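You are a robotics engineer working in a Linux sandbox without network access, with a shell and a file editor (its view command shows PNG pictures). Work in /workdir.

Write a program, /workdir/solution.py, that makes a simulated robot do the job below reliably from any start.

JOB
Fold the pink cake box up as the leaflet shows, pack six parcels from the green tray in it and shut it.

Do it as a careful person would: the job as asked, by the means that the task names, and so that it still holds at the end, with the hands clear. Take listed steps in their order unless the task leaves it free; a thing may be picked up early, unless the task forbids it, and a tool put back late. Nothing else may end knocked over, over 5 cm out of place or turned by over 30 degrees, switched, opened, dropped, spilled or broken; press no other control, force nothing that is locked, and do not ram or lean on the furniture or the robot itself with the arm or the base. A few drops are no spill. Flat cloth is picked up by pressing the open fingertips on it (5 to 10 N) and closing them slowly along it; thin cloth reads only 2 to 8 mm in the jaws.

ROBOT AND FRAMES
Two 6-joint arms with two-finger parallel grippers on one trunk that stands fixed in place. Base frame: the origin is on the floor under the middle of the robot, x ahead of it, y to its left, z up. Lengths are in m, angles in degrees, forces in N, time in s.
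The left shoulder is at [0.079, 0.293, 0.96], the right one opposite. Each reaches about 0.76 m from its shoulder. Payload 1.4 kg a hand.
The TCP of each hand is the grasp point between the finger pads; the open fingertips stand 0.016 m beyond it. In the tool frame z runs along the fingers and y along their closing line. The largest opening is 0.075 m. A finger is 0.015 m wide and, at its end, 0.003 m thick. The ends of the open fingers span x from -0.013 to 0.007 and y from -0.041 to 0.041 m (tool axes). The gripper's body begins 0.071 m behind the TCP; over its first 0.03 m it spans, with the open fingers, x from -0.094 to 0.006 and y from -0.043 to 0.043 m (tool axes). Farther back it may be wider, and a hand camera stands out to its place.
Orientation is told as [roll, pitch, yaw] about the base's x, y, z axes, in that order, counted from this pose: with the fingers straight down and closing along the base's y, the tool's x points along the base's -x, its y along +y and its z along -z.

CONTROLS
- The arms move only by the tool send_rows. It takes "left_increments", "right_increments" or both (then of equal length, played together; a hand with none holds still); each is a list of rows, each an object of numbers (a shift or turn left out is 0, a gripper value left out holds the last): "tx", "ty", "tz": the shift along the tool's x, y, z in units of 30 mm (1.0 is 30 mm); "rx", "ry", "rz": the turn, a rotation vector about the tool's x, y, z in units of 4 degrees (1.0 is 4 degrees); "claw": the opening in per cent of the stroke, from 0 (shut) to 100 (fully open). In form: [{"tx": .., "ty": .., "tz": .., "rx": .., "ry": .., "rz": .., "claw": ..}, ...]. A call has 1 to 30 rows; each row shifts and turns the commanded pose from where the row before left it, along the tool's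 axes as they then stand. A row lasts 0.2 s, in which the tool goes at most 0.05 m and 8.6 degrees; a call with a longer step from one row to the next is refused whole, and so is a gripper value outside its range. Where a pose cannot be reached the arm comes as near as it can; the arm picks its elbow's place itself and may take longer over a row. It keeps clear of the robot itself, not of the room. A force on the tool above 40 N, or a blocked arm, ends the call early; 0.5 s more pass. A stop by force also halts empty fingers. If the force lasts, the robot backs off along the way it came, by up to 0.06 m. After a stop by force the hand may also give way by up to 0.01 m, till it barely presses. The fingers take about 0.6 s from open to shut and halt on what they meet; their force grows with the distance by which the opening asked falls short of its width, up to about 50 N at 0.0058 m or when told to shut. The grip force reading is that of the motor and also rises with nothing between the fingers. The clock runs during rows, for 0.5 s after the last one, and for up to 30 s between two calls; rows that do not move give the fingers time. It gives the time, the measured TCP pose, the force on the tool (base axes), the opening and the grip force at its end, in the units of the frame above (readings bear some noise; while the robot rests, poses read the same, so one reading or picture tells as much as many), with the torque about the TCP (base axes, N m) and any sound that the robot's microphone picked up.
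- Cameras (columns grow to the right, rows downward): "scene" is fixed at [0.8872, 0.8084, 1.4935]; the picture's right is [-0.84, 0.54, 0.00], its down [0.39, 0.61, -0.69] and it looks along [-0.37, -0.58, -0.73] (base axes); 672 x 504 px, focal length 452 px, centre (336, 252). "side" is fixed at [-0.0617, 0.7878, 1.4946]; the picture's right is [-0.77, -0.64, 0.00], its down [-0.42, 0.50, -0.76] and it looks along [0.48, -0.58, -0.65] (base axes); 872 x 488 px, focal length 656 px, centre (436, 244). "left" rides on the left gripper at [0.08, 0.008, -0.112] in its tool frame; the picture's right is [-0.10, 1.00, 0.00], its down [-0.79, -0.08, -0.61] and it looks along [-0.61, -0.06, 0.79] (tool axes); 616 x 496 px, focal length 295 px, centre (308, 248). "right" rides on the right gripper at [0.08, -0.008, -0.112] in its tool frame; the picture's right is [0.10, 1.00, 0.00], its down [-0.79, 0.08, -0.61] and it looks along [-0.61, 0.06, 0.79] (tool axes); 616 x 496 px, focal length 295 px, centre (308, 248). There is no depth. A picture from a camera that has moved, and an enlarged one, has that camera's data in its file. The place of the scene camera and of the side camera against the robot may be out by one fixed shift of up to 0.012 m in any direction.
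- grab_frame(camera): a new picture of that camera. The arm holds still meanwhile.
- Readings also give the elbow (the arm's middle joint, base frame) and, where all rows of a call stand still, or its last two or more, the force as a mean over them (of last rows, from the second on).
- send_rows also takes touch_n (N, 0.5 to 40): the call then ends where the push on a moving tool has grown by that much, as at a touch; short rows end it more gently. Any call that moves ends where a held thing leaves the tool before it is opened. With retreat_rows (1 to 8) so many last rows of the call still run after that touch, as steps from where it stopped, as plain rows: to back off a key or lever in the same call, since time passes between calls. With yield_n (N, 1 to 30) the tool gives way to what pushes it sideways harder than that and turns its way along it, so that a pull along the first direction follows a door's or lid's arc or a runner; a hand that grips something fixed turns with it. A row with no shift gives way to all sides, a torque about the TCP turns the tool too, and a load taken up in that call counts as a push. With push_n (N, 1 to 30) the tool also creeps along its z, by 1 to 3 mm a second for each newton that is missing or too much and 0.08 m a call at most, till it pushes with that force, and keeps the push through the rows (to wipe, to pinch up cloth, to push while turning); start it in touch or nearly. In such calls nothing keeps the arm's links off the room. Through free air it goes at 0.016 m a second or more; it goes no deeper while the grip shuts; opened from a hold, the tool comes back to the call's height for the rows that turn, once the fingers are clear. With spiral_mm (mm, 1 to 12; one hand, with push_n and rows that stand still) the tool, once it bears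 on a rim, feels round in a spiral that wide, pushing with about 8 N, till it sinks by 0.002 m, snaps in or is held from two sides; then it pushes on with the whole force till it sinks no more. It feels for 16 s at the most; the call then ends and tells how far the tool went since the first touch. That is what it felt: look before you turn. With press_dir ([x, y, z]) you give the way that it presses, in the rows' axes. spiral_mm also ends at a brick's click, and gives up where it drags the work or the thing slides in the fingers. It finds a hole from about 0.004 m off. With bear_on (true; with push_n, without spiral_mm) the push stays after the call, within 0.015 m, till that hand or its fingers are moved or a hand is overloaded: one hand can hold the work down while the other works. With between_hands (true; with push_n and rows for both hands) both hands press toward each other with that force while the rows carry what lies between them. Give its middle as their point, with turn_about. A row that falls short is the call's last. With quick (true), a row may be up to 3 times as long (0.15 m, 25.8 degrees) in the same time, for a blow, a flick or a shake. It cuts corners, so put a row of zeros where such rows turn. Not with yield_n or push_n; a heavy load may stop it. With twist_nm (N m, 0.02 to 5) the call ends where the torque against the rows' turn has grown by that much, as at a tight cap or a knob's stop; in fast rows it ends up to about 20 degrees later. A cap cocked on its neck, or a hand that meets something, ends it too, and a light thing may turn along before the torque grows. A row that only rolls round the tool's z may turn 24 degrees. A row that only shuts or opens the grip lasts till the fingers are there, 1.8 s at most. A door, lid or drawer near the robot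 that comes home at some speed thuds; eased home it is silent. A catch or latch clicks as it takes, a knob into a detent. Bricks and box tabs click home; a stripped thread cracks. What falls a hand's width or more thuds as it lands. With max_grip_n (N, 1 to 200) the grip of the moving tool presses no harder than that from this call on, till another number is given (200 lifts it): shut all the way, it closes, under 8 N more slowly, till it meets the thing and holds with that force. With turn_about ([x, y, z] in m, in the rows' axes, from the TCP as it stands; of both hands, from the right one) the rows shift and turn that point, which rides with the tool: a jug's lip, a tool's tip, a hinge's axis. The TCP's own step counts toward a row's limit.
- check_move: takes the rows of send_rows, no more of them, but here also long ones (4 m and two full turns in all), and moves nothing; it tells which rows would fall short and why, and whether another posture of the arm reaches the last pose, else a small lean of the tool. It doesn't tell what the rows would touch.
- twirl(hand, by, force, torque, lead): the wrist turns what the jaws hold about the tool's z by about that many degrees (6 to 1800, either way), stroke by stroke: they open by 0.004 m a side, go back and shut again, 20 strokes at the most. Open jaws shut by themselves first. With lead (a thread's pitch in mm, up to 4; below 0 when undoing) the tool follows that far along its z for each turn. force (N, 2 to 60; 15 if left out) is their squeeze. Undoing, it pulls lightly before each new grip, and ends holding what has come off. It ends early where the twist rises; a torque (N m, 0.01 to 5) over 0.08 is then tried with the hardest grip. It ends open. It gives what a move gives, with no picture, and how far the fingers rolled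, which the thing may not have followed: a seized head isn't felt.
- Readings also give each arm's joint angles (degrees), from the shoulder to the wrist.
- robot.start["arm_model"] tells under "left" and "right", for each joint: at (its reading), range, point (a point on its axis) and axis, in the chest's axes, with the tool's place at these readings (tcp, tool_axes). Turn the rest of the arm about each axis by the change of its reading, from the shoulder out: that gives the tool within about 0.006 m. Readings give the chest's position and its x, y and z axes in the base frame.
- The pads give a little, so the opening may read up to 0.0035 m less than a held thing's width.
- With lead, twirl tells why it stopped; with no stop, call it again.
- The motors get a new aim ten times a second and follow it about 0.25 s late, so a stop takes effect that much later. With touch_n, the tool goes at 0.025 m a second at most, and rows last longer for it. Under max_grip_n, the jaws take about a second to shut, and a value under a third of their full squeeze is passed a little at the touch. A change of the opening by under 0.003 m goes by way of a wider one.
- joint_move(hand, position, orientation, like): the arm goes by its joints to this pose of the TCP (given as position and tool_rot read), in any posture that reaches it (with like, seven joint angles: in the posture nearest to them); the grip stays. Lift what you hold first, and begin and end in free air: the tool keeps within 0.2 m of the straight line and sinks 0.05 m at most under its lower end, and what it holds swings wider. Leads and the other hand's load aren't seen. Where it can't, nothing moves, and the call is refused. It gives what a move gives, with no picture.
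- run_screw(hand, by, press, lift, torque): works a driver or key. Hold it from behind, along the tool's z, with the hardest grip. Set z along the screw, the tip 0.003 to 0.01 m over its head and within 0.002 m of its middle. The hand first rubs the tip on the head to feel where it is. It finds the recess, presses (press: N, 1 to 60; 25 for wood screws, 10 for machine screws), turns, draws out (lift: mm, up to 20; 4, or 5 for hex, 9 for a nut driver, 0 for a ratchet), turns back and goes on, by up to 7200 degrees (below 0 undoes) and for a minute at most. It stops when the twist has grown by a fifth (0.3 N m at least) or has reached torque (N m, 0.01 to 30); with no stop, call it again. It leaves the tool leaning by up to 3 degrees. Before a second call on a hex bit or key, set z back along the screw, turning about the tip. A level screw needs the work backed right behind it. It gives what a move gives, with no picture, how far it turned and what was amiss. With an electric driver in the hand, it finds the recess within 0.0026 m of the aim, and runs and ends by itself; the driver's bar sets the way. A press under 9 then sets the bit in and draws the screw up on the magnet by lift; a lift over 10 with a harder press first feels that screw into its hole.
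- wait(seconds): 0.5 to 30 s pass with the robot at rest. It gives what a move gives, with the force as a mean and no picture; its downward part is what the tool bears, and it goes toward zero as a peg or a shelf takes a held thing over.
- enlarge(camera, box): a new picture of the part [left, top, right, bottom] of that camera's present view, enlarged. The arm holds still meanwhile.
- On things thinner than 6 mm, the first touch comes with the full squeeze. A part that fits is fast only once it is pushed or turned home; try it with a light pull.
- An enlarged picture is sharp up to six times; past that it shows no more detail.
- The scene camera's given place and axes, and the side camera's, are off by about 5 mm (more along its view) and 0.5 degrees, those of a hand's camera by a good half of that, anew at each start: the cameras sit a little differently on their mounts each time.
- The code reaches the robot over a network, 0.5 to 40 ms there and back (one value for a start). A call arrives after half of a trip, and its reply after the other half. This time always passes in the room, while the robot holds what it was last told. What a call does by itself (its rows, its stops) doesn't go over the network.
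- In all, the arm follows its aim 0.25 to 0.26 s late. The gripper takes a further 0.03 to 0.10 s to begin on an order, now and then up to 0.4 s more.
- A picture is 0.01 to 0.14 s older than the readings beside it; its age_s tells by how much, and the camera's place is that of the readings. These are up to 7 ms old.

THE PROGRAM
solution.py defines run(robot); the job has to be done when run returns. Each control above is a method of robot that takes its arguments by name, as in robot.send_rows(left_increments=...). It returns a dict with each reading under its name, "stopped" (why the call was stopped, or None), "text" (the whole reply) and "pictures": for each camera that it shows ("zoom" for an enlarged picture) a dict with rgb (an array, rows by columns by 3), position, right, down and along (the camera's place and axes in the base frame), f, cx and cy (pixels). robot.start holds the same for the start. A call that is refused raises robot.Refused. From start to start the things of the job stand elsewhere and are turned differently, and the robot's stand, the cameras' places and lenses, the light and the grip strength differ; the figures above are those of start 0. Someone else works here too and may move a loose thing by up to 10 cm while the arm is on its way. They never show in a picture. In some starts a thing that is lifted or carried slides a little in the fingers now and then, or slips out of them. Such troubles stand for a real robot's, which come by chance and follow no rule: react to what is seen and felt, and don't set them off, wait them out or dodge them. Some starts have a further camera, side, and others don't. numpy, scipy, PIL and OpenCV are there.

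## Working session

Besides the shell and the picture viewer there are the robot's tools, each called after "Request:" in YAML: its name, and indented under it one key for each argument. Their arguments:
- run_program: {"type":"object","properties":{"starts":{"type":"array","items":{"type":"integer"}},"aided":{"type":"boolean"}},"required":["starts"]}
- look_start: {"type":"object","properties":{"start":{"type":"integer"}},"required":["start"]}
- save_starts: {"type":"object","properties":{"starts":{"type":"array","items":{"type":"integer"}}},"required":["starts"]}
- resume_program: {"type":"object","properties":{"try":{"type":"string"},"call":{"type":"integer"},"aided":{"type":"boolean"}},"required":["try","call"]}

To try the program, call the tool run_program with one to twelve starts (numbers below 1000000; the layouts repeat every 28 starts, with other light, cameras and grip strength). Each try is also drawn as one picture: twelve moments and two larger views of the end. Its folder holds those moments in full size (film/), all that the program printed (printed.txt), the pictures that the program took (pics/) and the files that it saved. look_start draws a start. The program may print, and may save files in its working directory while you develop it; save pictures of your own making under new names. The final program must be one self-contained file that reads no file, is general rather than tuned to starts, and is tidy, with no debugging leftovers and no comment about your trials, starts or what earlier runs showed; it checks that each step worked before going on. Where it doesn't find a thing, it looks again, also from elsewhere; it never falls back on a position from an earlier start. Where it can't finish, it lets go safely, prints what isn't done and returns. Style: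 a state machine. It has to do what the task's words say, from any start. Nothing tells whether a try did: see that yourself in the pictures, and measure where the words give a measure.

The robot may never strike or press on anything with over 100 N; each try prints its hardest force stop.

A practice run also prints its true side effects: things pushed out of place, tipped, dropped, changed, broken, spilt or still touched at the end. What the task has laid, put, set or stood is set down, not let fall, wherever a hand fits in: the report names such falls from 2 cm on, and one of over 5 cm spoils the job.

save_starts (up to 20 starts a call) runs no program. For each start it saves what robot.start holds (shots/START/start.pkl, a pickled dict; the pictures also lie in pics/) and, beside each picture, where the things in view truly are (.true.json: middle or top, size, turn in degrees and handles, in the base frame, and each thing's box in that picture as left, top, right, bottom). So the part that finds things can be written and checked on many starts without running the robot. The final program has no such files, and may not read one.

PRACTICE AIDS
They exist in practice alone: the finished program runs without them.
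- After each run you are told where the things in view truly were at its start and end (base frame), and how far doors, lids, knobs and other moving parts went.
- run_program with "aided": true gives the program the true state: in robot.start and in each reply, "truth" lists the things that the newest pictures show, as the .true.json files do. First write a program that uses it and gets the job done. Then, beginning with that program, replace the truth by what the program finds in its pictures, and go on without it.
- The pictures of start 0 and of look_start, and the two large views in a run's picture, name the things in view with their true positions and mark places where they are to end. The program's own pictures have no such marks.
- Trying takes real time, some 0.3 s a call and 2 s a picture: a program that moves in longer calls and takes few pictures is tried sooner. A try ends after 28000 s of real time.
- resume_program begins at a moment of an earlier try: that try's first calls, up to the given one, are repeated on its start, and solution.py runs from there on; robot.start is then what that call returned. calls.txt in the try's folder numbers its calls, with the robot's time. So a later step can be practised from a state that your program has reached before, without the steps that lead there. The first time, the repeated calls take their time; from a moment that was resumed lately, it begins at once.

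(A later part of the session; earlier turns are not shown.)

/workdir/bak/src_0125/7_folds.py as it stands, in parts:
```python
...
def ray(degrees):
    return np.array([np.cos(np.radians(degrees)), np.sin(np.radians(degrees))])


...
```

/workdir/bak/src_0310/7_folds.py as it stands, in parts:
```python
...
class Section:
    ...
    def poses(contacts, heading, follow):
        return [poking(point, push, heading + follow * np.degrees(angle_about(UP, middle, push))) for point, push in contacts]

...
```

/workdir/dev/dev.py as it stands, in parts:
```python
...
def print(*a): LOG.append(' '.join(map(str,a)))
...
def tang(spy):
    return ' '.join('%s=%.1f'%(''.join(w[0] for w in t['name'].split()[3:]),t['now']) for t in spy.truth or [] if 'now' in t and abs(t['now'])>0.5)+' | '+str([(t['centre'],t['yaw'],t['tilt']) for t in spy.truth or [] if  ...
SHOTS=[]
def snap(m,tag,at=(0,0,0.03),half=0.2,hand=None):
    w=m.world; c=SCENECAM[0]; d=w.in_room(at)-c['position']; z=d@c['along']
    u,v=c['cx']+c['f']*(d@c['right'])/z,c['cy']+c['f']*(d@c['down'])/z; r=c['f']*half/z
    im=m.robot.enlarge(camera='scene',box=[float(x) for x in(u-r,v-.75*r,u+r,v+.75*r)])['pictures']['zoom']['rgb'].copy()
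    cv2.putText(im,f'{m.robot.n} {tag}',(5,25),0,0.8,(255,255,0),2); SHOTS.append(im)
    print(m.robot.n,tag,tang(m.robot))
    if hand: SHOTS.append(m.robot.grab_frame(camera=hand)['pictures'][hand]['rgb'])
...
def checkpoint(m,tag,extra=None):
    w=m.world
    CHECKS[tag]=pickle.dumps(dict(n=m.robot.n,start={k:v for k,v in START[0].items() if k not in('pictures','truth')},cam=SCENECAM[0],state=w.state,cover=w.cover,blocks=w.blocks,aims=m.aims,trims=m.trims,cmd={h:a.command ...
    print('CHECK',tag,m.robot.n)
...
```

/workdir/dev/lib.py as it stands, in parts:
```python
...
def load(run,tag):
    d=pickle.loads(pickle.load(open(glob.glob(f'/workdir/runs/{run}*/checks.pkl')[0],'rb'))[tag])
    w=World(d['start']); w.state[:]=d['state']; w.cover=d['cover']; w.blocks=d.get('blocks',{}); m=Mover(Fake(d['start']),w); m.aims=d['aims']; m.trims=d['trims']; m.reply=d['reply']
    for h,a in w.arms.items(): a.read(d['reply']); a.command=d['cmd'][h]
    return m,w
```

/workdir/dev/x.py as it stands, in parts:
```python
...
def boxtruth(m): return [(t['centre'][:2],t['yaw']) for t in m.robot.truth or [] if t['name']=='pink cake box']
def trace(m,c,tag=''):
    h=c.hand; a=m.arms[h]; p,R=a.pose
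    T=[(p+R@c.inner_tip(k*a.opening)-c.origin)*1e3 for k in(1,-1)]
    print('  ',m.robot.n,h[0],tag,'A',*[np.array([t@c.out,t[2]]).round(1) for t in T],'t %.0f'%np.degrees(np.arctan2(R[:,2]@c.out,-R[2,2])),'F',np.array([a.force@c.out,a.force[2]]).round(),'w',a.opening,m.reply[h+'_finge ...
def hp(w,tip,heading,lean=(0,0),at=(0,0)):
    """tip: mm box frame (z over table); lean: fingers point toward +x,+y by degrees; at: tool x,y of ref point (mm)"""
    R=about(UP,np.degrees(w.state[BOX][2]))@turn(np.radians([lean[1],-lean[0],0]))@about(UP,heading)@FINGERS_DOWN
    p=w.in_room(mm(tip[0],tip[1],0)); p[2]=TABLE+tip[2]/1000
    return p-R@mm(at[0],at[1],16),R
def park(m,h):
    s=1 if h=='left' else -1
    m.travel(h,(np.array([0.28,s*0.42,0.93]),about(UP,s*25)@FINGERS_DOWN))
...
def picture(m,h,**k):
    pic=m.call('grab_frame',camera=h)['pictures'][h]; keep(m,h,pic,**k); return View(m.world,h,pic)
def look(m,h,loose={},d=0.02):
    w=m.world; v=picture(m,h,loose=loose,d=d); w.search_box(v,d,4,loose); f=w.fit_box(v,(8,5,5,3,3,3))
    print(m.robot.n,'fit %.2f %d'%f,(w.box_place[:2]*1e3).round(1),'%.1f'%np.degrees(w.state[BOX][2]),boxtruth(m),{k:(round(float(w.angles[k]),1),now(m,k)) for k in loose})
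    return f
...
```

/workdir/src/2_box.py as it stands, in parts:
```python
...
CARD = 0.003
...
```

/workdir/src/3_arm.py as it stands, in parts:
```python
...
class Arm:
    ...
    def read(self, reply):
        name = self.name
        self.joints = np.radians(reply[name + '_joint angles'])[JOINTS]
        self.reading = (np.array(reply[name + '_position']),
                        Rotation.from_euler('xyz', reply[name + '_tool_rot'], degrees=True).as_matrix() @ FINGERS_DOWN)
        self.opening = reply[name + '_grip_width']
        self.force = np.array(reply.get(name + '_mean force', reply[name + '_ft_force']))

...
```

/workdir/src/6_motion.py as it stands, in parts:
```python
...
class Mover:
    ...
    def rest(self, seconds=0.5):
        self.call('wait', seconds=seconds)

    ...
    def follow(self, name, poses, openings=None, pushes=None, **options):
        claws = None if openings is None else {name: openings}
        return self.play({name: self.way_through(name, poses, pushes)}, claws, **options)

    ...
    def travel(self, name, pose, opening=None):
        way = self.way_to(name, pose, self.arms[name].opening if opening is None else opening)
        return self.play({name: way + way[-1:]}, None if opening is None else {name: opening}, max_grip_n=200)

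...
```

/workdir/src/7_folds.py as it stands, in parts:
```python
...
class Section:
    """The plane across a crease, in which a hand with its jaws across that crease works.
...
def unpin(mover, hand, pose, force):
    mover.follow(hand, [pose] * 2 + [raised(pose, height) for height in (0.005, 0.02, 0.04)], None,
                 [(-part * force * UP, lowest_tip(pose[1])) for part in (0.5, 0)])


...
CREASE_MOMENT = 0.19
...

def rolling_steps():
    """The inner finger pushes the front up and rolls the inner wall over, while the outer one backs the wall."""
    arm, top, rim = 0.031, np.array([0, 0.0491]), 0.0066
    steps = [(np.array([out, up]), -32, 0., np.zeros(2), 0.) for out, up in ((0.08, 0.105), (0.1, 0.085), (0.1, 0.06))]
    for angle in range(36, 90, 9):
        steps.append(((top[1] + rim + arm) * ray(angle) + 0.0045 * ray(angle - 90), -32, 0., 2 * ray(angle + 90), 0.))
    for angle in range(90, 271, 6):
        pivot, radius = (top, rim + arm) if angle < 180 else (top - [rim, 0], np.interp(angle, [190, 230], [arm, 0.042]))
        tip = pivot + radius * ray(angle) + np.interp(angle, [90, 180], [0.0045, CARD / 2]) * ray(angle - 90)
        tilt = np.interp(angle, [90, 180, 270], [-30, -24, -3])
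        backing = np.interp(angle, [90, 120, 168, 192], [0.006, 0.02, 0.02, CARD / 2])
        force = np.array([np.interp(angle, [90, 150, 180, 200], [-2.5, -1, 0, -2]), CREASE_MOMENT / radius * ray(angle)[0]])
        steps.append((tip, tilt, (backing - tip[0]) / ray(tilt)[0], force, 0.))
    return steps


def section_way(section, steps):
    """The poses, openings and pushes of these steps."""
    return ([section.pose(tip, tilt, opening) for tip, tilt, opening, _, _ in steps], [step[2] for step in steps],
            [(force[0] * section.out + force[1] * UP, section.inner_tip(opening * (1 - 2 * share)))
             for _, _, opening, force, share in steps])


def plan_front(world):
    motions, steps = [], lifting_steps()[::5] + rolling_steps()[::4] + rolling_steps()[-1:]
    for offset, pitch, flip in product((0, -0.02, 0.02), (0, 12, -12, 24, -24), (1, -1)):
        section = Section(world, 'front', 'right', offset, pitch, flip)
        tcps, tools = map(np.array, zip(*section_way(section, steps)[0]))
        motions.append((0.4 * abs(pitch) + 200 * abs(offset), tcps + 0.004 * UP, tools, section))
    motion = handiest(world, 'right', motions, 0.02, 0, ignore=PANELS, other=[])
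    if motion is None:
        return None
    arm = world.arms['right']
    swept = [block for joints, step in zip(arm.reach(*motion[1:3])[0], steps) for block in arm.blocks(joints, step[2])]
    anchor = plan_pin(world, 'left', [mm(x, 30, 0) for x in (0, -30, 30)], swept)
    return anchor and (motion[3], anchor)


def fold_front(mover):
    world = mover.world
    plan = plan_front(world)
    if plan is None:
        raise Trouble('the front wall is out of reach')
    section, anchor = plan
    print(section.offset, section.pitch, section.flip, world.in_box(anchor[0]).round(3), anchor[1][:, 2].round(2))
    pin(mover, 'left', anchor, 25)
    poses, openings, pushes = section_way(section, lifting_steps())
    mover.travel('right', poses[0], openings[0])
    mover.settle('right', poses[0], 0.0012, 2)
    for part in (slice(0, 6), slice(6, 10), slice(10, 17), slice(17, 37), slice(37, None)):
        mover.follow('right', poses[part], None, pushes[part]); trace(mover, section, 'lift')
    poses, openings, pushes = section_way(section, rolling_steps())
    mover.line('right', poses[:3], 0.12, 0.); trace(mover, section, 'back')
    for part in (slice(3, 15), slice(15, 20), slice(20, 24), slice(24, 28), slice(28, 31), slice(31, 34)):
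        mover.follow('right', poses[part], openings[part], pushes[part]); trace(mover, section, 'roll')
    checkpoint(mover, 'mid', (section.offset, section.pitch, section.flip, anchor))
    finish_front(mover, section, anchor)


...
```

```bash
cd /workdir && cat dev/dev.py dev/common.py dev/e14.py dev/e15.py dev/lib.py build.py b p dev/tr.py
```

```text
# ======== dev only
import pickle, base64, zlib
np.set_printoptions(suppress=True,linewidth=200,precision=2)
LOG=[]
def print(*a): LOG.append(' '.join(map(str,a)))
def save(n,im): cv2.imwrite(n,im[...,::-1])
class Spy:
    def __init__(s,robot,n=0): s._r=robot; s.n=n; s.start=robot.start; s.Refused=robot.Refused; s.log=[]; s.truth=None
    def __getattr__(s,k):
        f=getattr(s._r,k)
        def g(**a):
            r=f(**a); s.n+=1
            s.log.append((s.n,k,{x:y for x,y in a.items()},{x:y for x,y in r.items() if x not in('pictures',)}))
            if r.get('truth'): s.truth=r['truth']
            if r.get('stopped'): print('  STOP',s.n,r['stopped'][:90])
            for l in r['text'].split('\n'):
                if not l.startswith(('stop','left_','right_','chest','time','taken','stops')) and 'joints allow' not in l and 'times; it' not in l: print('  >',s.n,l[:200])
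            return r
        return g
def tang(spy):
    return ' '.join('%s=%.1f'%(''.join(w[0] for w in t['name'].split()[3:]),t['now']) for t in spy.truth or [] if 'now' in t and abs(t['now'])>0.5)+' | '+str([(t['centre'],t['yaw'],t['tilt']) for t in spy.truth or [] if t['name']=='pink cake box'])
SHOTS=[]
def snap(m,tag,at=(0,0,0.03),half=0.2,hand=None):
    w=m.world; c=SCENECAM[0]; d=w.in_room(at)-c['position']; z=d@c['along']
    u,v=c['cx']+c['f']*(d@c['right'])/z,c['cy']+c['f']*(d@c['down'])/z; r=c['f']*half/z
    im=m.robot.enlarge(camera='scene',box=[float(x) for x in(u-r,v-.75*r,u+r,v+.75*r)])['pictures']['zoom']['rgb'].copy()
    cv2.putText(im,f'{m.robot.n} {tag}',(5,25),0,0.8,(255,255,0),2); SHOTS.append(im)
    print(m.robot.n,tag,tang(m.robot))
    if hand: SHOTS.append(m.robot.grab_frame(camera=hand)['pictures'][hand]['rgb'])
def show(m,h,tag=''):
    w=m.world; a=w.arms[h]; p,R=a.pose; c,C=m.aim(h)
    print('  ',m.robot.n,h[0],tag,'tip',(w.in_box(p+R@[0,0,.016])*1e3+[0,0,1.5]).round(1),'err',((p-c)@w.box_axes*1e3).round(1),np.degrees(turn_vector(R@C.T)@w.box_axes).round(1),'F',(a.force@w.box_axes).round(1),'w',a.opening,m.reply[h+'_finger_force'])
def tips(m,h,tag=''):
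    w=m.world; a=w.arms[h]; p,R=a.pose
    print('  ',m.robot.n,h[0],tag,*[(w.in_box(p+R@[0,s*a.opening/2,.016])*1e3+[0,0,1.5]).round(1) for s in(1,-1)],'F',(a.force@w.box_axes).round(1),'w',a.opening,m.reply[h+'_finger_force'])
def grid(ims,n=3,size=(480,360)):
    ims=[cv2.resize(i,size,interpolation=cv2.INTER_AREA) for i in ims]; ims+= [ims[0]*0]*(-len(ims)%n)
    return np.vstack([np.hstack(ims[i:i+n]) for i in range(0,len(ims),n)])
SCENECAM=[]; CHECKS={}
def checkpoint(m,tag,extra=None):
    w=m.world
    CHECKS[tag]=pickle.dumps(dict(n=m.robot.n,start={k:v for k,v in START[0].items() if k not in('pictures','truth')},cam=SCENECAM[0],state=w.state,cover=w.cover,blocks=w.blocks,aims=m.aims,trims=m.trims,cmd={h:a.command for h,a in w.arms.items()},reply={k:v for k,v in m.reply.items() if k not in('pictures','truth')},extra=extra))
    print('CHECK',tag,m.robot.n)
START=[]
def begin(robot):
    if RESUME:
        d=pickle.loads(zlib.decompress(base64.b64decode(RESUME))); spy=Spy(robot,d['n']); START.append(d['start']); SCENECAM.append(d['cam'])
        w=World(d['start']); w.state[:]=d['state']; w.cover=d['cover']; w.blocks=d.get('blocks',{}); m=Mover(spy,w); m.aims=d['aims']; m.trims=d['trims']; m.reply=d['reply']
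        for h,a in w.arms.items(): a.read(d['reply']); a.command=d['cmd'][h]
        return m,d['extra']
    spy=Spy(robot); START.append(robot.start); SCENECAM.append({k:v for k,v in robot.start['pictures']['scene'].items() if k!='rgb'})
    return Mover(spy,World(robot.start)),None
def finish(m):
    for k in range(0,len(SHOTS),9): save(f'shots{k//9}.png',grid(SHOTS[k:k+9]))
    pickle.dump(CHECKS,open('checks.pkl','wb')); pickle.dump(m.robot.log,open('log.pkl','wb'))
    open('log.txt','w').write('\n'.join(LOG)+'\n')
def run(robot):
    m,extra=begin(robot)
    try: experiment(m,extra)
    except Exception:
        import traceback; print('\n'.join(l[:150] for l in traceback.format_exc().split('\n')[-9:] if '^^' not in l))
    finally: finish(m)
import time

SHORT={'near':'left side','far':'right side','near wing':'left lid wing','far wing':'right lid wing','rim':'wall top','inner':'inner wall','front':'front wall','back':'back wall','near front ear':'left front ear','far front ear':'right front ear','near back ear':'left back ear','far back ear':'right back ear','lid':'box lid','tuck':'tuck'}
def now(m,part):
    r=[t['now'] for t in m.robot.truth or [] if t['name'].endswith(SHORT.get(part,part))]
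    return r[0] if r else None
def boxtruth(m): return [(t['centre'][:2],t['yaw']) for t in m.robot.truth or [] if t['name']=='pink cake box']
def trace(m,c,tag=''):
    h=c.hand; a=m.arms[h]; p,R=a.pose
    T=[(p+R@c.inner_tip(k*a.opening)-c.origin)*1e3 for k in(1,-1)]
    print('  ',m.robot.n,h[0],tag,'A',*[np.array([t@c.out,t[2]]).round(1) for t in T],'t %.0f'%np.degrees(np.arctan2(R[:,2]@c.out,-R[2,2])),'F',np.array([a.force@c.out,a.force[2]]).round(),'w',a.opening,m.reply[h+'_finger_force'],'=',now(m,c.hinge),*([now(m,k) for k in ('inner','front','rim')] if c.hinge in('rim','front','inner') else []))
def hp(w,tip,heading,lean=(0,0),at=(0,0)):
    """tip: mm box frame (z over table); lean: fingers point toward +x,+y by degrees; at: tool x,y of ref point (mm)"""
    R=about(UP,np.degrees(w.state[BOX][2]))@turn(np.radians([lean[1],-lean[0],0]))@about(UP,heading)@FINGERS_DOWN
    p=w.in_room(mm(tip[0],tip[1],0)); p[2]=TABLE+tip[2]/1000
    return p-R@mm(at[0],at[1],16),R
def park(m,h):
    s=1 if h=='left' else -1
    m.travel(h,(np.array([0.28,s*0.42,0.93]),about(UP,s*25)@FINGERS_DOWN))
LOOKS=[]
def keep(m,h,pic,**k):
    w=m.world; LOOKS.append(dict(n=m.robot.n,cam=h,pic=pic,state=w.state.copy(),cover=w.cover.astype('f4'),reply={k:v for k,v in m.reply.items() if k not in('pictures','truth')},truth=m.robot.truth,**k))
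    pickle.dump(({k:v for k,v in START[0].items() if k not in('pictures','truth')},LOOKS),open('looks.pkl','wb'))
def picture(m,h,**k):
    pic=m.call('grab_frame',camera=h)['pictures'][h]; keep(m,h,pic,**k); return View(m.world,h,pic)
def look(m,h,loose={},d=0.02):
    w=m.world; v=picture(m,h,loose=loose,d=d); w.search_box(v,d,4,loose); f=w.fit_box(v,(8,5,5,3,3,3))
    print(m.robot.n,'fit %.2f %d'%f,(w.box_place[:2]*1e3).round(1),'%.1f'%np.degrees(w.state[BOX][2]),boxtruth(m),{k:(round(float(w.angles[k]),1),now(m,k)) for k in loose})
    return f
def drag(m,h,dx,dy,at=(0,0)):
    w=m.world; p=hp(w,(*at,3),0,(0,0)); m.travel(h,raised(p,.01),0.); push=[(-UP*6,mm(0,0,16))]
    m.follow(h,[p]*3,None,push); d=np.array([dx,dy,0]); n=int(np.linalg.norm(d)/.008)+1
    m.follow(h,[(p[0]+d*k/n,p[1]) for k in range(1,n+1)],None,[(-UP*6+3*unit(d),mm(0,0,16))]); got=m.arms[h].pose[0]-p[0]
    m.follow(h,[m.arms[h].pose]*2+[raised(m.arms[h].pose,z) for z in(.01,.04,.08,.1,.1,.1)]); w.state[BOX][3:5]+=got[:2]; print('dragged',got*1e3); look(m,h,d=.03)
def look_at(m,c,a):
    for u in ((-.14,-.12,-.1,-.08) if a<8 else (-.01,0.01,-.03) if a<36 else (-.07,-.05,-.09)):
        p=c.pose([u,.085],10,0)
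        if m.arms['left'].reach(*p)[1]>3: m.travel('left',p,0.); break
    m.rest()
def fold(m,hinge,rest,tries=6):
    w=m.world; goal=fold_for(rest)
    for k in range(tries):
        a=w.angles[hinge]
        if a>rest-4: return True
        c=nip(m,hinge,goal)
        look_at(m,c,a)
        for e in carried_by([hinge])-{hinge}: w.expect(e,w.angles[e],4)
        look(m,'left',{hinge:(max(a-6,0),30 if a<8 else 65 if a<36 else 110)}); SHOTS.append(LOOKS[-1]['pic']['rgb'])
        if a>36 and w.angles[hinge]>72: goal+=0.8*(rest-w.angles[hinge])/.648
def experiment(m,extra):
    w=m.world
    m.travel('left',hp(w,(0,-60,100),-90),0.); m.rest(); look(m,'left')
    try: fold_front(m)
    finally: snap(m,'front',(0,-.08,.03),.13)
    park(m,'right'); m.travel('left',hp(w,(0,0,90),-90),0.); m.rest(); SHOTS.append(picture(m,'left').rgb); print(tang(m.robot))
    checkpoint(m,'front')
def experiment(m,extra):
    w=m.world; off,pitch,flip,anchor=extra
    c=Section(w,'front','right',off,pitch,flip)
    def go(tag,steps,claw=None,**o):
        P,O,F=section_way(c,[(np.array(t)/1e3,ti,op/1e3,np.array(f,float),0.5) for t,ti,op,f in steps])
        m.follow('right',P,O if claw is None else claw,F,**o); trace(m,c,tag); print('      L',m.arms['left'].force,boxtruth(m))
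    go('upright',[((-33,14),-8,35,(-1,-1)),((-31,12),-2,32,(-1,0)),((-29,11),3,30,(-1,0))])
    go('sq',[((-19,11),3,22,(-1,6)),((-14,11),2,16,(-1,12)),((-10,11),1,12,(-1,12)),((-8,11),-1,9.6,(-1,12)),((-8,11),-2,9.6,(-1,12))],[0.])
    go('down',[((-8,11),0,9.6,(-1,0)),((-8,11),2,9.6,(-1,-8))])
    go('ease',[((-8,11),2,9.6,(-1,-8))]*6,[0.],max_grip_n=6)
    go('open',[((-12,11),0,18,(0,0))]*3,max_grip_n=200)
    go('up',[((-12,z),0,18,(0,0)) for z in (20,40,60,80)])
    unpin(m,'left',anchor,25)
    park(m,'right'); m.travel('left',hp(w,(0,0,90),-90),0.); m.rest(); SHOTS.append(picture(m,'left').rgb); print(tang(m.robot))
    checkpoint(m,'front'); snap(m,'front')
import glob,pickle,sys,time
for _f in sorted(glob.glob('/workdir/src/*.py')): exec(compile(open(_f).read(),_f,'exec'))
np.set_printoptions(suppress=True,linewidth=200,precision=2)
def save(n,im): cv2.imwrite(n,im[...,::-1])
def overlay(w,v):
    im=v.rgb.copy(); _,px,_,seen=w.edges(v,w.frames())
    for u in px[seen]: cv2.circle(im,(int(u[0]),int(u[1])),1,(0,0,255),-1)
    cs,_=cv2.findContours(v.hidden.astype('u1'),cv2.RETR_LIST,cv2.CHAIN_APPROX_SIMPLE); cv2.drawContours(im,cs,-1,(0,255,0),1)
    return im
def grid(ims,n=3,size=None):
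    size=size or ims[0].shape[1::-1]
    ims=[cv2.resize(i,size,interpolation=cv2.INTER_AREA) for i in ims]; ims+= [ims[0]*0]*(-len(ims)%n)
    return np.vstack([np.hstack(ims[i:i+n]) for i in range(0,len(ims),n)])
class Fake:
    def __init__(s,start): s.start=start
def load(run,tag):
    d=pickle.loads(pickle.load(open(glob.glob(f'/workdir/runs/{run}*/checks.pkl')[0],'rb'))[tag])
    w=World(d['start']); w.state[:]=d['state']; w.cover=d['cover']; w.blocks=d.get('blocks',{}); m=Mover(Fake(d['start']),w); m.aims=d['aims']; m.trims=d['trims']; m.reply=d['reply']
    for h,a in w.arms.items(): a.read(d['reply']); a.command=d['cmd'][h]
    return m,w
#!/usr/bin/env python3
"""build.py [experiment.py [run_dir checkpoint]]"""
import sys,glob,pickle,base64,zlib
s=''.join(open(f).read() for f in sorted(glob.glob('/workdir/src/*.py')))
if len(sys.argv)>1:
    res=''
    if len(sys.argv)>2:
        b=pickle.load(open(f'/workdir/runs/{sys.argv[2]}/checks.pkl','rb'))[sys.argv[3]]; res=base64.b64encode(zlib.compress(b)).decode(); print('resume call',pickle.loads(b)['n'])
    s+=open('/workdir/dev/dev.py').read()+open(sys.argv[1]).read()+f'\nRESUME="{res}"\n'
compile(s,'s','exec'); open('/workdir/solution.py','w').write(s)
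#!/bin/bash
cd /workdir; cat dev/common.py dev/$1.py > dev/x.py; ./build.py dev/x.py $2 $3
#!/bin/bash
d=$(ls -d /workdir/runs/* | tail -1); [ -n "$1" ] && d=$(ls -d /workdir/runs/$1* | tail -1); echo $d; cat $d/log.txt | cut -c1-${W:-200}; rm -f /workdir/pics/shots*; cp $d/shots*.png /workdir/pics/ 2>/dev/null
import pickle,sys,glob
d=sorted(glob.glob('/workdir/runs/'+(sys.argv[1] if len(sys.argv)>1 else '')+'*'))[-1]
for n,k,a,r in pickle.load(open(d+'/log.pkl','rb')):
    T=r.get('truth') or []
    b=[t for t in T if t['name']=='pink cake box']
    print(n,k[:4],r.get('time'),len(a.get('left_increments',a.get('right_increments',[]))),b and (b[0]['centre'],b[0]['yaw'],b[0]['tilt']),' '.join('%s=%.1f'%(''.join(w[0] for w in t['name'].split()[3:]),t['now']) for t in T if 'now' in t and abs(t['now'])>.5),r.get('left_position'))
```

View /workdir/start0/pics/000_scene.png

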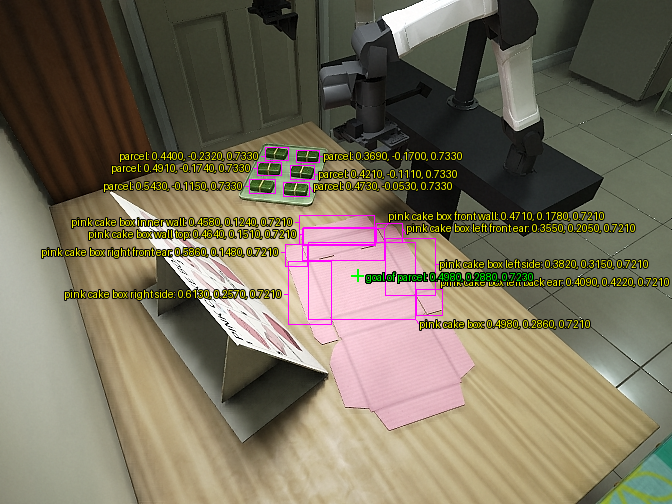

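```bash
cd /workdir && ./p 044 && ./p 045 && ls runs | tail -5; ls pics | head -50
```

```text
/workdir/runs/044_start18
196 fit 0.70 218 [395.2 154.5] 2.7 [([0.403, 0.154], 2.0)] {}
0.02 0 -1 [-0.03  0.03  0.02] [ 0.34 -0.15 -0.93]
   202 r lift A [57.   3.5] [107.1  -2.2] t -7 F [5. 9.] w 0.0505 0.1 = 0.1 0.6 0.1 0.2
   203 r lift A [52.9  3.4] [103.4  -2.1] t -6 F [9. 8.] w 0.0508 2.2 = 0.1 0.6 0.1 0.2
   204 r lift A [44.3 32.4] [94.  21.8] t -12 F [ 1. -2.] w 0.0508 2.1 = 8.2 4.2 8.2 4.9
   205 r lift A [-43.1 109.2] [ 2.8 88.2] t -24 F [3. 2.] w 0.0505 0.3 = 80.1 6.4 80.1 7.3
   206 r lift A [ 44.1 118.8] [88.9 95.5] t -28 F [-1. -2.] w 0.0505 0.2 = 39.8 1.4 39.8 1.4
   207 r back A [100.6  60.6] [100.6  60.6] t -31 F [1. 1.] w 0.0 39.5 = 39.8 1.4 39.8 1.4
   208 r roll A [-20.7  87.9] [14.7 68. ] t -29 F [4. 5.] w 0.0406 0.0 = 91.2 12.1 91.2 14.1
   209 r roll A [-37.1  71.8] [14.  45.7] t -27 F [2. 6.] w 0.0574 1.4 = 91.9 12.7 91.9 42.1
   210 r roll A [-42.7  58.5] [ 9.1 32.9] t -26 F [3. 8.] w 0.0578 1.0 = 91.4 20.3 91.4 56.1
   211 r roll A [-41.9  44.8] [-2.6 29.6] t -21 F [ 6. 10.] w 0.0422 0.1 = 91.0 40.0 91.0 60.8
   212 r roll A [-43.7  29.5] [-3.5 17.7] t -16 F [1. 5.] w 0.0419 3.3 = 90.1 52.0 90.1 73.2
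  STOP 213 stopped in row 3 (right hand): the held thing left the tool; the commanded pose is now the
   214 r roll A [-37.   18.6] [-3.5 11.1] t -13 F [2. 4.] w 0.0343 3.2 = 87.5 56.5 87.5 86.5
CHECK mid 214
  STOP 215 stopped in row 2 (right hand): the held thing left the tool; the commanded pose is now the
   216 r roll A [-29.9  15. ] [-3.9 10.4] t -10 F [5. 4.] w 0.0264 2.2 = 88.5 61.5 88.5 92.9
   217 r roll A [-25.5  13.7] [-4.2 10.7] t -8 F [5. 4.] w 0.0215 24.8 = 88.8 66.1 88.8 94.1
   218 r roll A [-24.9  13.7] [-4.2 11.3] t -7 F [6. 3.] w 0.0208 49.1 = 88.8 67.9 88.8 92.9
   219 r squeeze A [-24.6  13.8] [-4.3 11.4] t -7 F [6. 4.] w 0.0205 47.7 = 88.8 69.0 88.8 92.1
   220 r up A [-22.8  13.7] [-3.1 11.7] t -6 F [6. 1.] w 0.0198 43.9 = 88.7 73.0 88.7 89.4
   221 r up A [-22.2  14.7] [-3.2 12.8] t -6 F [ 4. -1.] w 0.0191 40.3 = 88.7 76.5 88.7 87.1
   222 r off A [-18.   73.1] [ 6.1 71.6] t -3 F [-1. -1.] w 0.0241 0.0 = 55.5 40.6 55.5 54.9
224 front iw=40.6 wt=54.9 lbe=85.5 fw=53.0 lfe=85.5 ls=84.1 rfe=83.6 | [([0.404, 0.154, 0.721], 2.0, 0)]
iw=39.6 ls=84.1 lfe=85.5 rs=84.8 fw=51.3 lbe=85.5 wt=52.4 rfe=83.2 | [([0.404, 0.154, 0.721], 2.0, 0)]
CHECK front 228
/workdir/runs/045_start18
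    m.follow('right',P,O if claw is None else claw,F,**o); trace(m,c,tag); print('      L',m.arms['left'].force,boxtruth(m))
  File "solution.py", line 846, in follow
    return self.play({name: self.way_through(name, poses, pushes)}, claws, **options)
  File "solution.py", line 840, in way_through
    raise Trouble(f'the {name} hand cannot reach {np.round(pose[0], 3)}')
<run_path>.Trouble: the right hand cannot reach [0.38 0.08 0.75]

a.png
g.png
rect.png
sheet0.png
sheet12.png
sheet24.png
```

```bash
cd /workdir
python3 - <<'E'
import json,glob
names=set()
for f in glob.glob('shots/*/pics/*.true.json'):
    d=json.load(open(f))
    L=d if isinstance(d,list) else d.get('things',d)
    for t in L: names.add(t['name'] if isinstance(t,dict) else t)
print(names)
d=json.load(open(glob.glob('shots/26/pics/*scene.true.json')[0])); print(str(d)[:1500])
E
ls shots/26/pics; ls dev/a*.py; tail -30 dev/a6.py
```

```text
{'pink cake box left back ear', 'parcel', 'pink cake box right side', 'pink cake box left front ear', 'pink cake box inside', 'pink cake box inner wall', 'pink cake box lid', 'pink cake box left lid wing', 'pink cake box back wall', 'green tray', 'pink cake box', 'pink cake box right front ear', 'pink cake box wall top', 'pink cake box front wall', 'pink cake box left side'}
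{'time_s': 0.0, 'things': [{'name': 'pink cake box', 'centre': [0.505, 0.315, 0.721], 'size': [0.189, 0.173, 0.003], 'yaw': -27.0, 'tilt': 0, 'foot_top_z': [0.72, 0.723], 'box': [236, 262, 343, 342]}, {'name': 'parcel', 'centre': [0.527, -0.012, 0.733], 'size': [0.064, 0.036, 0.019], 'yaw': 173.0, 'tilt': 0, 'foot_top_z': [0.724, 0.743], 'box': [377, 214, 402, 235]}, {'name': 'pink cake box inside', 'top': [0.506, 0.317, 0.723], 'size': [0.162, 0.136], 'yaw': -27.0}, {'name': 'parcel', 'centre': [0.502, -0.165, 0.733], 'size': [0.064, 0.036, 0.019], 'yaw': 172.0, 'tilt': 0, 'foot_top_z': [0.724, 0.743], 'box': [424, 195, 452, 214]}, {'name': 'parcel', 'centre': [0.435, 0.004, 0.733], 'size': [0.064, 0.036, 0.019], 'yaw': 166.0, 'tilt': 0, 'foot_top_z': [0.724, 0.743], 'box': [401, 233, 429, 256]}, {'name': 'parcel', 'centre': [0.409, -0.15, 0.733], 'size': [0.064, 0.036, 0.019], 'yaw': 167.0, 'tilt': 0, 'foot_top_z': [0.724, 0.743], 'box': [451, 211, 473, 232]}, {'name': 'parcel', 'centre': [0.515, -0.089, 0.733], 'size': [0.064, 0.036, 0.019], 'yaw': 168.0, 'tilt': 0, 'foot_top_z': [0.724, 0.743], 'box': [410, 205, 427, 224]}, {'name': 'parcel', 'centre': [0.422, -0.073, 0.733], 'size': [0.064, 0.036, 0.019], 'yaw': 175.0, 'tilt': 0, 'foot_top_z': [0.724, 0.743], 'box': [426, 222, 456, 243]}, {'name': 'pink cake box left front ear', 'centre': [0.349, 0.268, 0.721], 'handles': [[0.347, 0.243, 0.721]], 'moves': 'turns', 'axis': [-0.89, 0.45, 0.0], 'pivot': [0.361, 0.294, 0.721
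000_left.json
000_left.png
000_left.true.json
000_right.json
000_right.png
000_right.true.json
000_scene.json
000_scene.png
000_scene.true.json
000_side.json
000_side.png
000_side.true.json
dev/a1.py
dev/a2.py
dev/a3.py
dev/a4.py
dev/a5.py
dev/a6.py
for r in range(9,19):
    try: L=pickle.load(open(f'runs/0{r:02d}_start18/log.pkl','rb'))
    except: continue
    w=World(d['start']); cmd=dict(d['cmd'])
    for n,k,a,rep in L:
        if k!='send_rows': continue
        if rep['stopped'] or 'out of reach' in rep['text']: break
        for h,arm in w.arms.items():
            if h+'_increments' not in a: continue
            p,R=cmd[h]
            for x in a[h+'_increments']:
                p=p+R@np.array([x['tx'],x['ty'],x['tz']])*.03; R=R@turn(np.radians(4*np.array([x['rx'],x['ry'],x['rz']])))
            cmd[h]=p,R; arm.read(rep)
            tcp,tool,pts,ax,_=arm.chain(arm.joints); J=np.vstack([cross(ax,tcp-pts).T,ax.T])
            e=np.linalg.solve(J,np.r_[arm.reading[0]-p,turn_vector(arm.reading[1]@R.T)])
            D.append((h=='left',*np.degrees(e),*(J.T@np.r_[arm.force,rep[h+'_moment']]),*arm.weight_torques(arm.joints)))
D=np.array(D); print(D.shape)
D=D[D[:,0]>0]
for i in range(6):
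    e,t,g=D[:,1+i],D[:,7+i],D[:,13+i]
    A=np.c_[t,np.ones(len(t))]; k=np.linalg.lstsq(A,e,rcond=None)[0]
    print(i,'deg/Nm %.3f off %.2f'%tuple(k),'res',np.std(e-A@k).round(3),'range e',e.min().round(2),e.max().round(2),'t',t.min().round(2),t.max().round(2))
im=np.full((600,1200,3),255,'u1')
for i in range(6):
    e,t=D[:,1+i],D[:,7+i]; ox,oy=400*(i%3),300*(i//3)
    X=lambda v:int(ox+30+340*(v-t.min())/np.ptp(t)); Y=lambda v:int(oy+270-240*(v-e.min())/np.ptp(e))
    cv2.line(im,(X(0),oy),(X(0),oy+300),(200,200,200)); cv2.line(im,(ox,Y(0)),(ox+400,Y(0)),(200,200,200))
    for k,(a,b) in enumerate(zip(t,e)): cv2.circle(im,(X(a),Y(b)),3,(int(255*k/len(t)),0,255-int(255*k/len(t))),-1)
save('pics/g.png',im)
print(D[-12:,1:13])
```

View /workdir/pics/a.png

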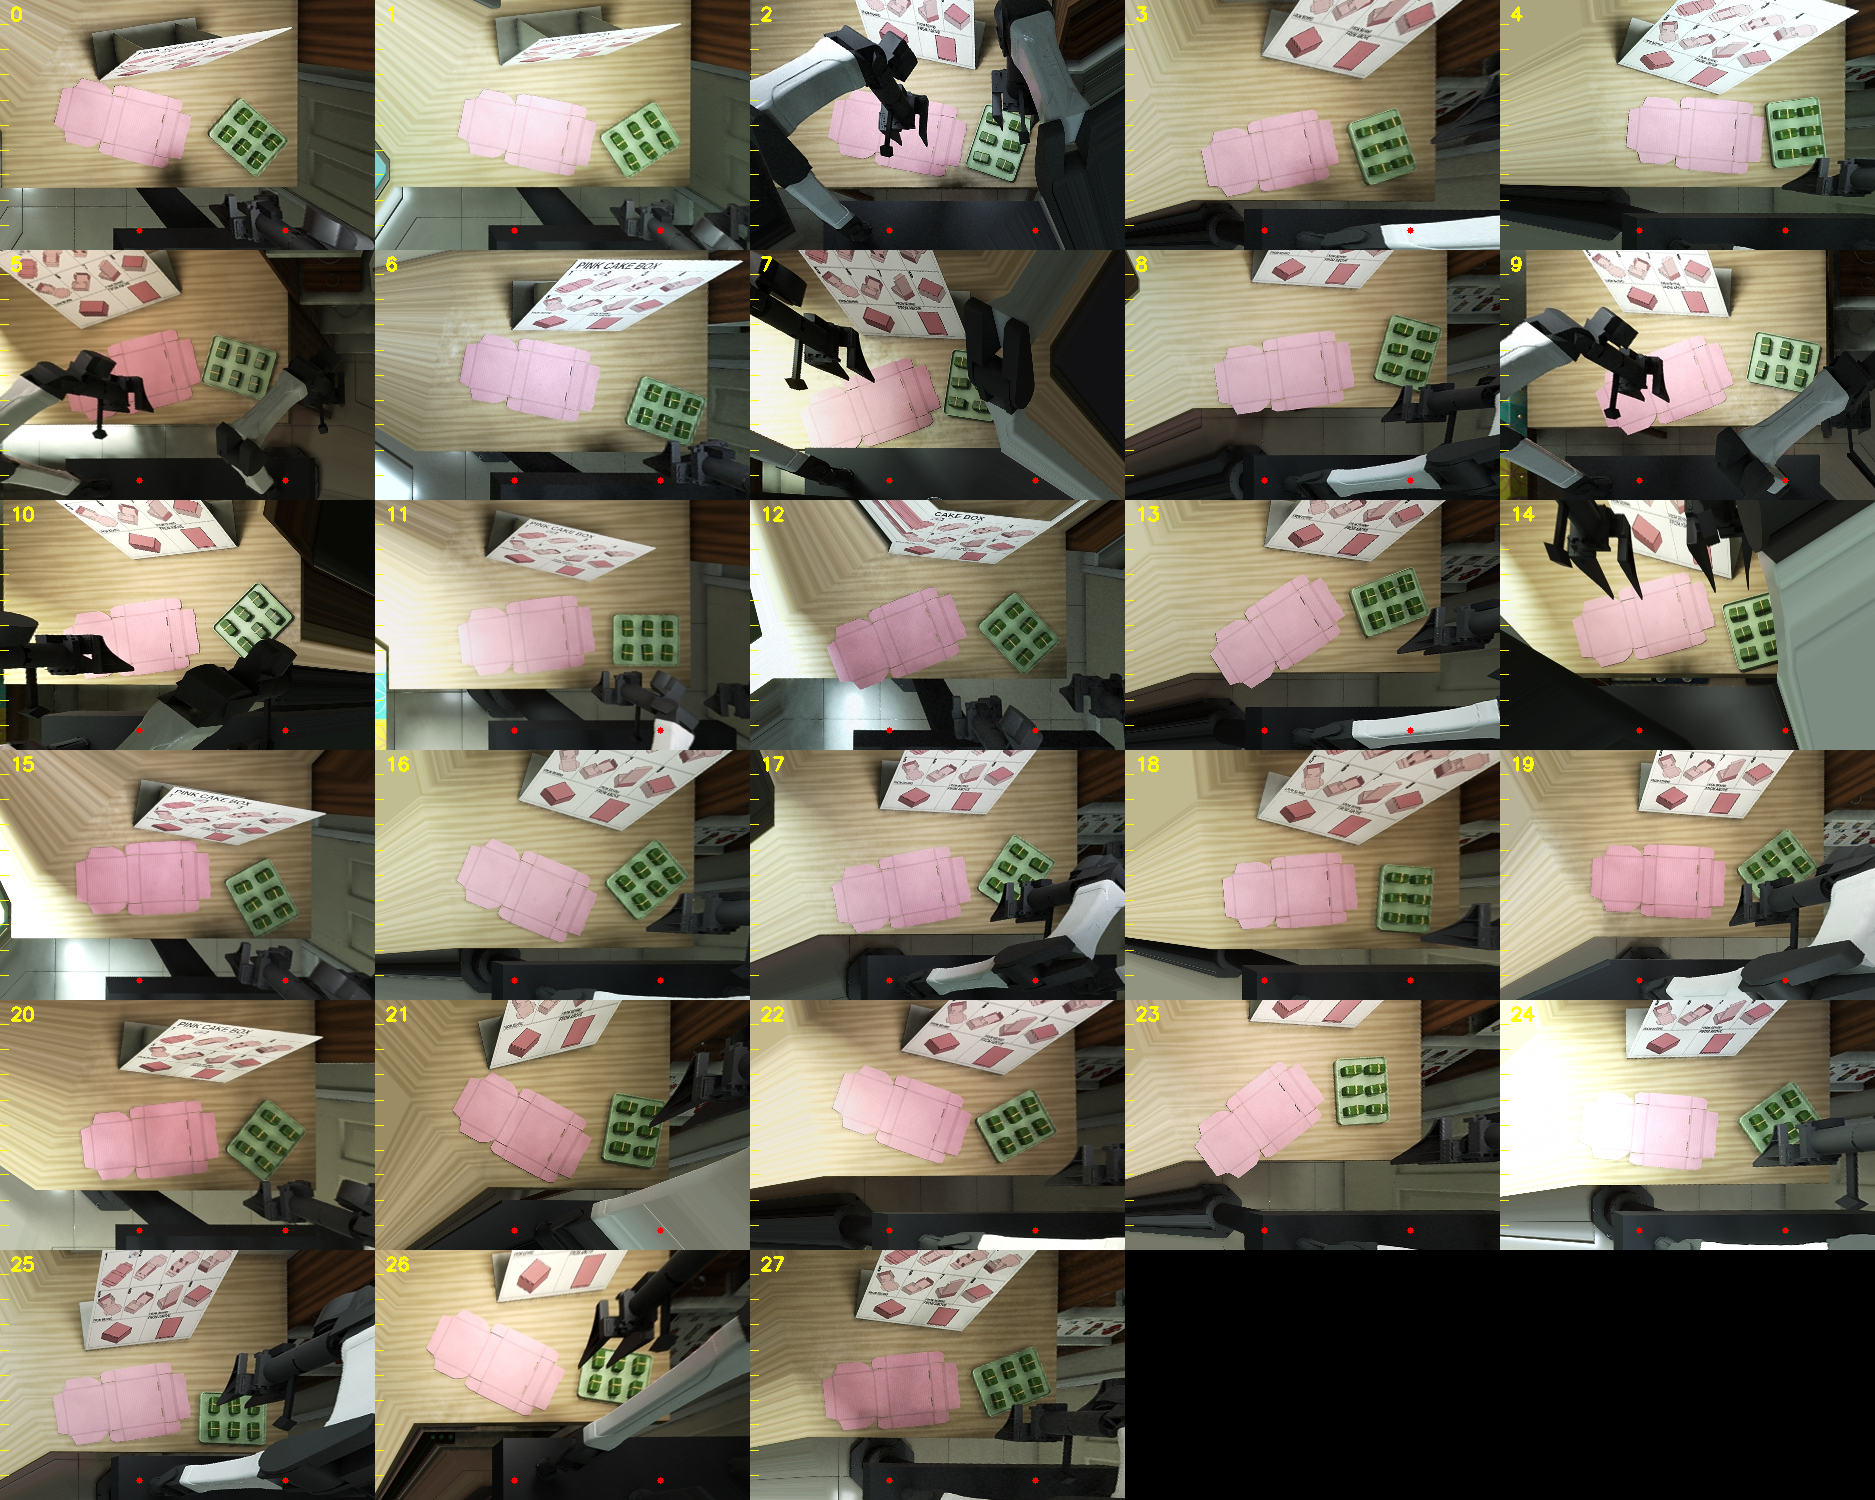

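```bash
cd /workdir && cp -r src bak/src_0400 2>/dev/null || (mkdir -p bak && cp -r src bak/src_0400); python3 - <<'E'
s=open('src/7_folds.py').read()
a=s.index('def rolling_steps'); b=s.index('def section_way')
s=s[:a]+'''def rolling_steps():
    """The inner finger pushes the front up and rolls the inner wall over, while the outer one backs the wall.

    It slides toward the hinge as it goes: the inner crease then folds ahead of the rim, and the tabs clear the floor.
    """
    arm, top, rim = 0.033, np.array([0, 0.0491]), 0.0066
    steps = [(np.array([out, up]), -32, 0., np.zeros(2), 0.) for out, up in ((0.08, 0.105), (0.1, 0.085), (0.1, 0.06))]
    for angle in range(36, 90, 9):
        steps.append(((top[1] + rim + arm) * ray(angle) + 0.0045 * ray(angle - 90), -32, 0., 2 * ray(angle + 90), 0.))
    for angle in range(90, 247, 6):
        pivot, radius = (top, rim + arm) if angle < 180 else (top - [rim, 0], np.interp(angle, [192, 246], [0.037, 0.032]))
        tip = pivot + radius * ray(angle) + np.interp(angle, [90, 180], [0.0045, CARD / 2]) * ray(angle - 90)
        tilt = np.interp(angle, [90, 168, 246], [-30, -24, 4])
        backing = np.interp(angle, [90, 120, 168, 192], [0.006, 0.02, 0.02, CARD / 2])
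        force = np.array([np.interp(angle, [90, 150, 180, 200], [-2.5, -1, 0, -2]), CREASE_MOMENT / radius * ray(angle)[0]])
        steps.append((tip, tilt, (backing - tip[0]) / ray(tilt)[0], force, 0.))
    return steps


'''+s[b:]
s=s.replace("product((0, -0.02, 0.02), (0, 12, -12, 24, -24), (1, -1)):\n        section = Section(world, 'front'","product((0, -0.02, 0.02), range(-40, 41, 8), (1, -1)):\n        section = Section(world, 'front'")
a=s.index("    for part in (slice(3, 15), slice(15, 20)")
s=s[:a]+'''    for part in (slice(3, 15), slice(15, 20), slice(20, 24), slice(24, 28), slice(28, 31), slice(31, 33), slice(33, None)):
        mover.follow('right', poses[part], openings[part], pushes[part]); trace(mover, section, 'roll')
    checkpoint(mover, 'mid', (section.offset, section.pitch, section.flip, anchor))
    return section, anchor
'''
open('src/7_folds.py','w').write(s)
E
cat > dev/e15.py <<'E'
def experiment(m,extra):
    w=m.world
    if extra is None or len(extra)!=4:
        m.travel('left',hp(w,(0,-60,100),-90),0.); m.rest(); look(m,'left'); c,anchor=fold_front(m)
    else:
        off,pitch,flip,anchor=extra; c=Section(w,'front','right',off,pitch,flip)
    def go(tag,steps,claw=None,**o):
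        P,O,F=section_way(c,[(np.array(t)/1e3,ti,op/1e3,np.array(f,float),0.5) for t,ti,op,f in steps])
        m.follow('right',P,O if claw is None else claw,F,**o); trace(m,c,tag); print('      L',m.arms['left'].force,boxtruth(m))
    go('sq',[((-16,19),3,18,(-1,3)),((-13,19),2,15,(-1,5))],[0.012])
    go('sq',[((-10,19),1,12,(-1,6)),((-8,19),0,9.6,(-1,6)),((-8,19),0,9.6,(-1,6))],[0.005])
    go('sq',[((-8,19),0,9.6,(-1,6))]*2,[0.])
    go('down',[((-8,19),0,9.6,(-1,0)),((-8,19),1,9.6,(-1,-8))])
    go('ease',[((-8,19),1,9.6,(-1,-8))]*6,[0.],max_grip_n=6)
    go('open',[((-12,19),0,18,(0,0))]*3,max_grip_n=200)
    go('up',[((-12,z),0,18,(0,0)) for z in (25,40,60,80)])
    unpin(m,'left',anchor,25)
    park(m,'right'); m.travel('left',hp(w,(0,0,90),-90),0.); m.rest(); SHOTS.append(picture(m,'left').rgb); print(tang(m.robot))
    checkpoint(m,'front'); snap(m,'front')
E
python3 - <<'E'
exec(open('dev/lib.py').read())
m,w=load('037','ears'); t=time.time(); p=plan_front(w); print(p and (p[0].offset,p[0].pitch,p[0].flip),time.time()-t,len(rolling_steps()))
E
./b e15 037_start18 ears
```

```text
(0, 16, -1) 2.6328437328338623 36
resume call 193
```

Request:
resume_program:
  try: "037_start18"
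  call: 193
  aided: true

```text
start 18: the program ran to its end; ended at 480 s after 35 calls; force stops 0; side effects: none; picture: runs/046_start18/film.png
truly, at the start (base frame, m): pink cake box middle [0.433, 0.112, 0.721], turned 5.0 degrees; parcel middle [0.474, -0.32, 0.733], turned 89.0 degrees; pink cake box inside top [0.433, 0.114, 0.723], turned 5.0 degrees; parcel middle [0.481, -0.227, 0.733], turned 82.0 degrees; parcel middle [0.396, -0.315, 0.733], turned 84.0 degrees; parcel middle [0.403, -0.221, 0.733], turned 91.0 degrees; parcel middle [0.318, -0.309, 0.733], turned 88.0 degrees; parcel middle [0.325, -0.215, 0.733], turned 83.0 degrees; pink cake box left front ear middle [0.324, -0.01, 0.721], turned to -0.0 degrees (shut 90.0, open 0.0); pink cake box left side middle [0.315, 0.102, 0.721], turned to 0.0 degrees (shut 90.0, open 0.0); pink cake box front wall middle [0.443, 0.001, 0.721], turned to -0.0 degrees (shut 90.0, open 0.0); pink cake box wall top middle [0.445, -0.026, 0.721], turned to -0.0 degrees (shut 90.0, open 0.0); pink cake box inner wall middle [0.448, -0.054, 0.721], turned to -0.0 degrees (shut 90.0, open 0.0); pink cake box left back ear middle [0.305, 0.212, 0.721], turned to 0.0 degrees (shut 90.0, open 0.0); green tray middle [0.399, -0.268, 0.726], turned 86.0 degrees; pink cake box back wall middle [0.424, 0.223, 0.721], turned to -0.0 degrees (shut 90.0, open 0.0)
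truly, at the end (base frame, m): pink cake box middle [0.404, 0.154, 0.721], turned 2.0 degrees; parcel middle [0.474, -0.32, 0.733], turned 89.0 degrees; pink cake box inside top [0.404, 0.155, 0.723], turned 2.0 degrees; parcel middle [0.481, -0.227, 0.733], turned 82.0 degrees; parcel middle [0.396, -0.315, 0.733], turned 84.0 degrees; parcel middle [0.403, -0.221, 0.733], turned 91.0 degrees; parcel middle [0.318, -0.309, 0.733], turned 88.0 degrees; parcel middle [0.325, -0.215, 0.733], turned 83.0 degrees; pink cake box inner wall middle [0.408, 0.057, 0.778], turned to 70.3 degrees (shut 90.0, open 0.0); pink cake box left side middle [0.307, 0.15, 0.746], turned to 84.1 degrees (shut 90.0, open 0.0); pink cake box left front ear middle [0.339, 0.066, 0.749], turned to 85.5 degrees (shut 90.0, open 0.0); pink cake box right side middle [0.5, 0.158, 0.746], turned to 84.9 degrees (shut 90.0, open 0.0); pink cake box front wall middle [0.408, 0.052, 0.741], turned to 51.5 degrees (shut 90.0, open 0.0); pink cake box wall top middle [0.408, 0.036, 0.763], turned to 29.7 degrees (shut 90.0, open 0.0); pink cake box left back ear middle [0.331, 0.236, 0.749], turned to 85.5 degrees (shut 90.0, open 0.0); pink cake box right front ear middle [0.475, 0.07, 0.748], turned to 83.3 degrees (shut 90.0, open 0.0)
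truly, parts that move: pink cake box left front ear turns from 90 (shut) to 0 (open) degrees: -0 at the start, -0 to 105 on the way, 85.5 at the end; pink cake box left side turns from 90 (shut) to 0 (open) degrees: 0 at the start, 0 to 84.1 on the way, 84.1 at the end; pink cake box front wall turns from 90 (shut) to 0 (open) degrees: -0 at the start, -1 to 92 on the way, 51.5 at the end; pink cake box wall top turns from 90 (shut) to 0 (open) degrees: -0 at the start, -0 to 56.4 on the way, 29.7 at the end; pink cake box inner wall turns from 90 (shut) to 0 (open) degrees: -0 at the start, -0 to 122.7 on the way, 70.3 at the end; pink cake box left back ear turns from 90 (shut) to 0 (open) degrees: 0 at the start, 0 to 85.6 on the way, 85.5 at the end; pink cake box back wall turns from 90 (shut) to 0 (open) degrees: -0 at the start, -0 to 0.4 on the way, 0.3 at the end; pink cake box right front ear turns from 90 (shut) to 0 (open) degrees: 80.7 at the start, 80.7 to 100.6 on the way, 83.3 at the end
```

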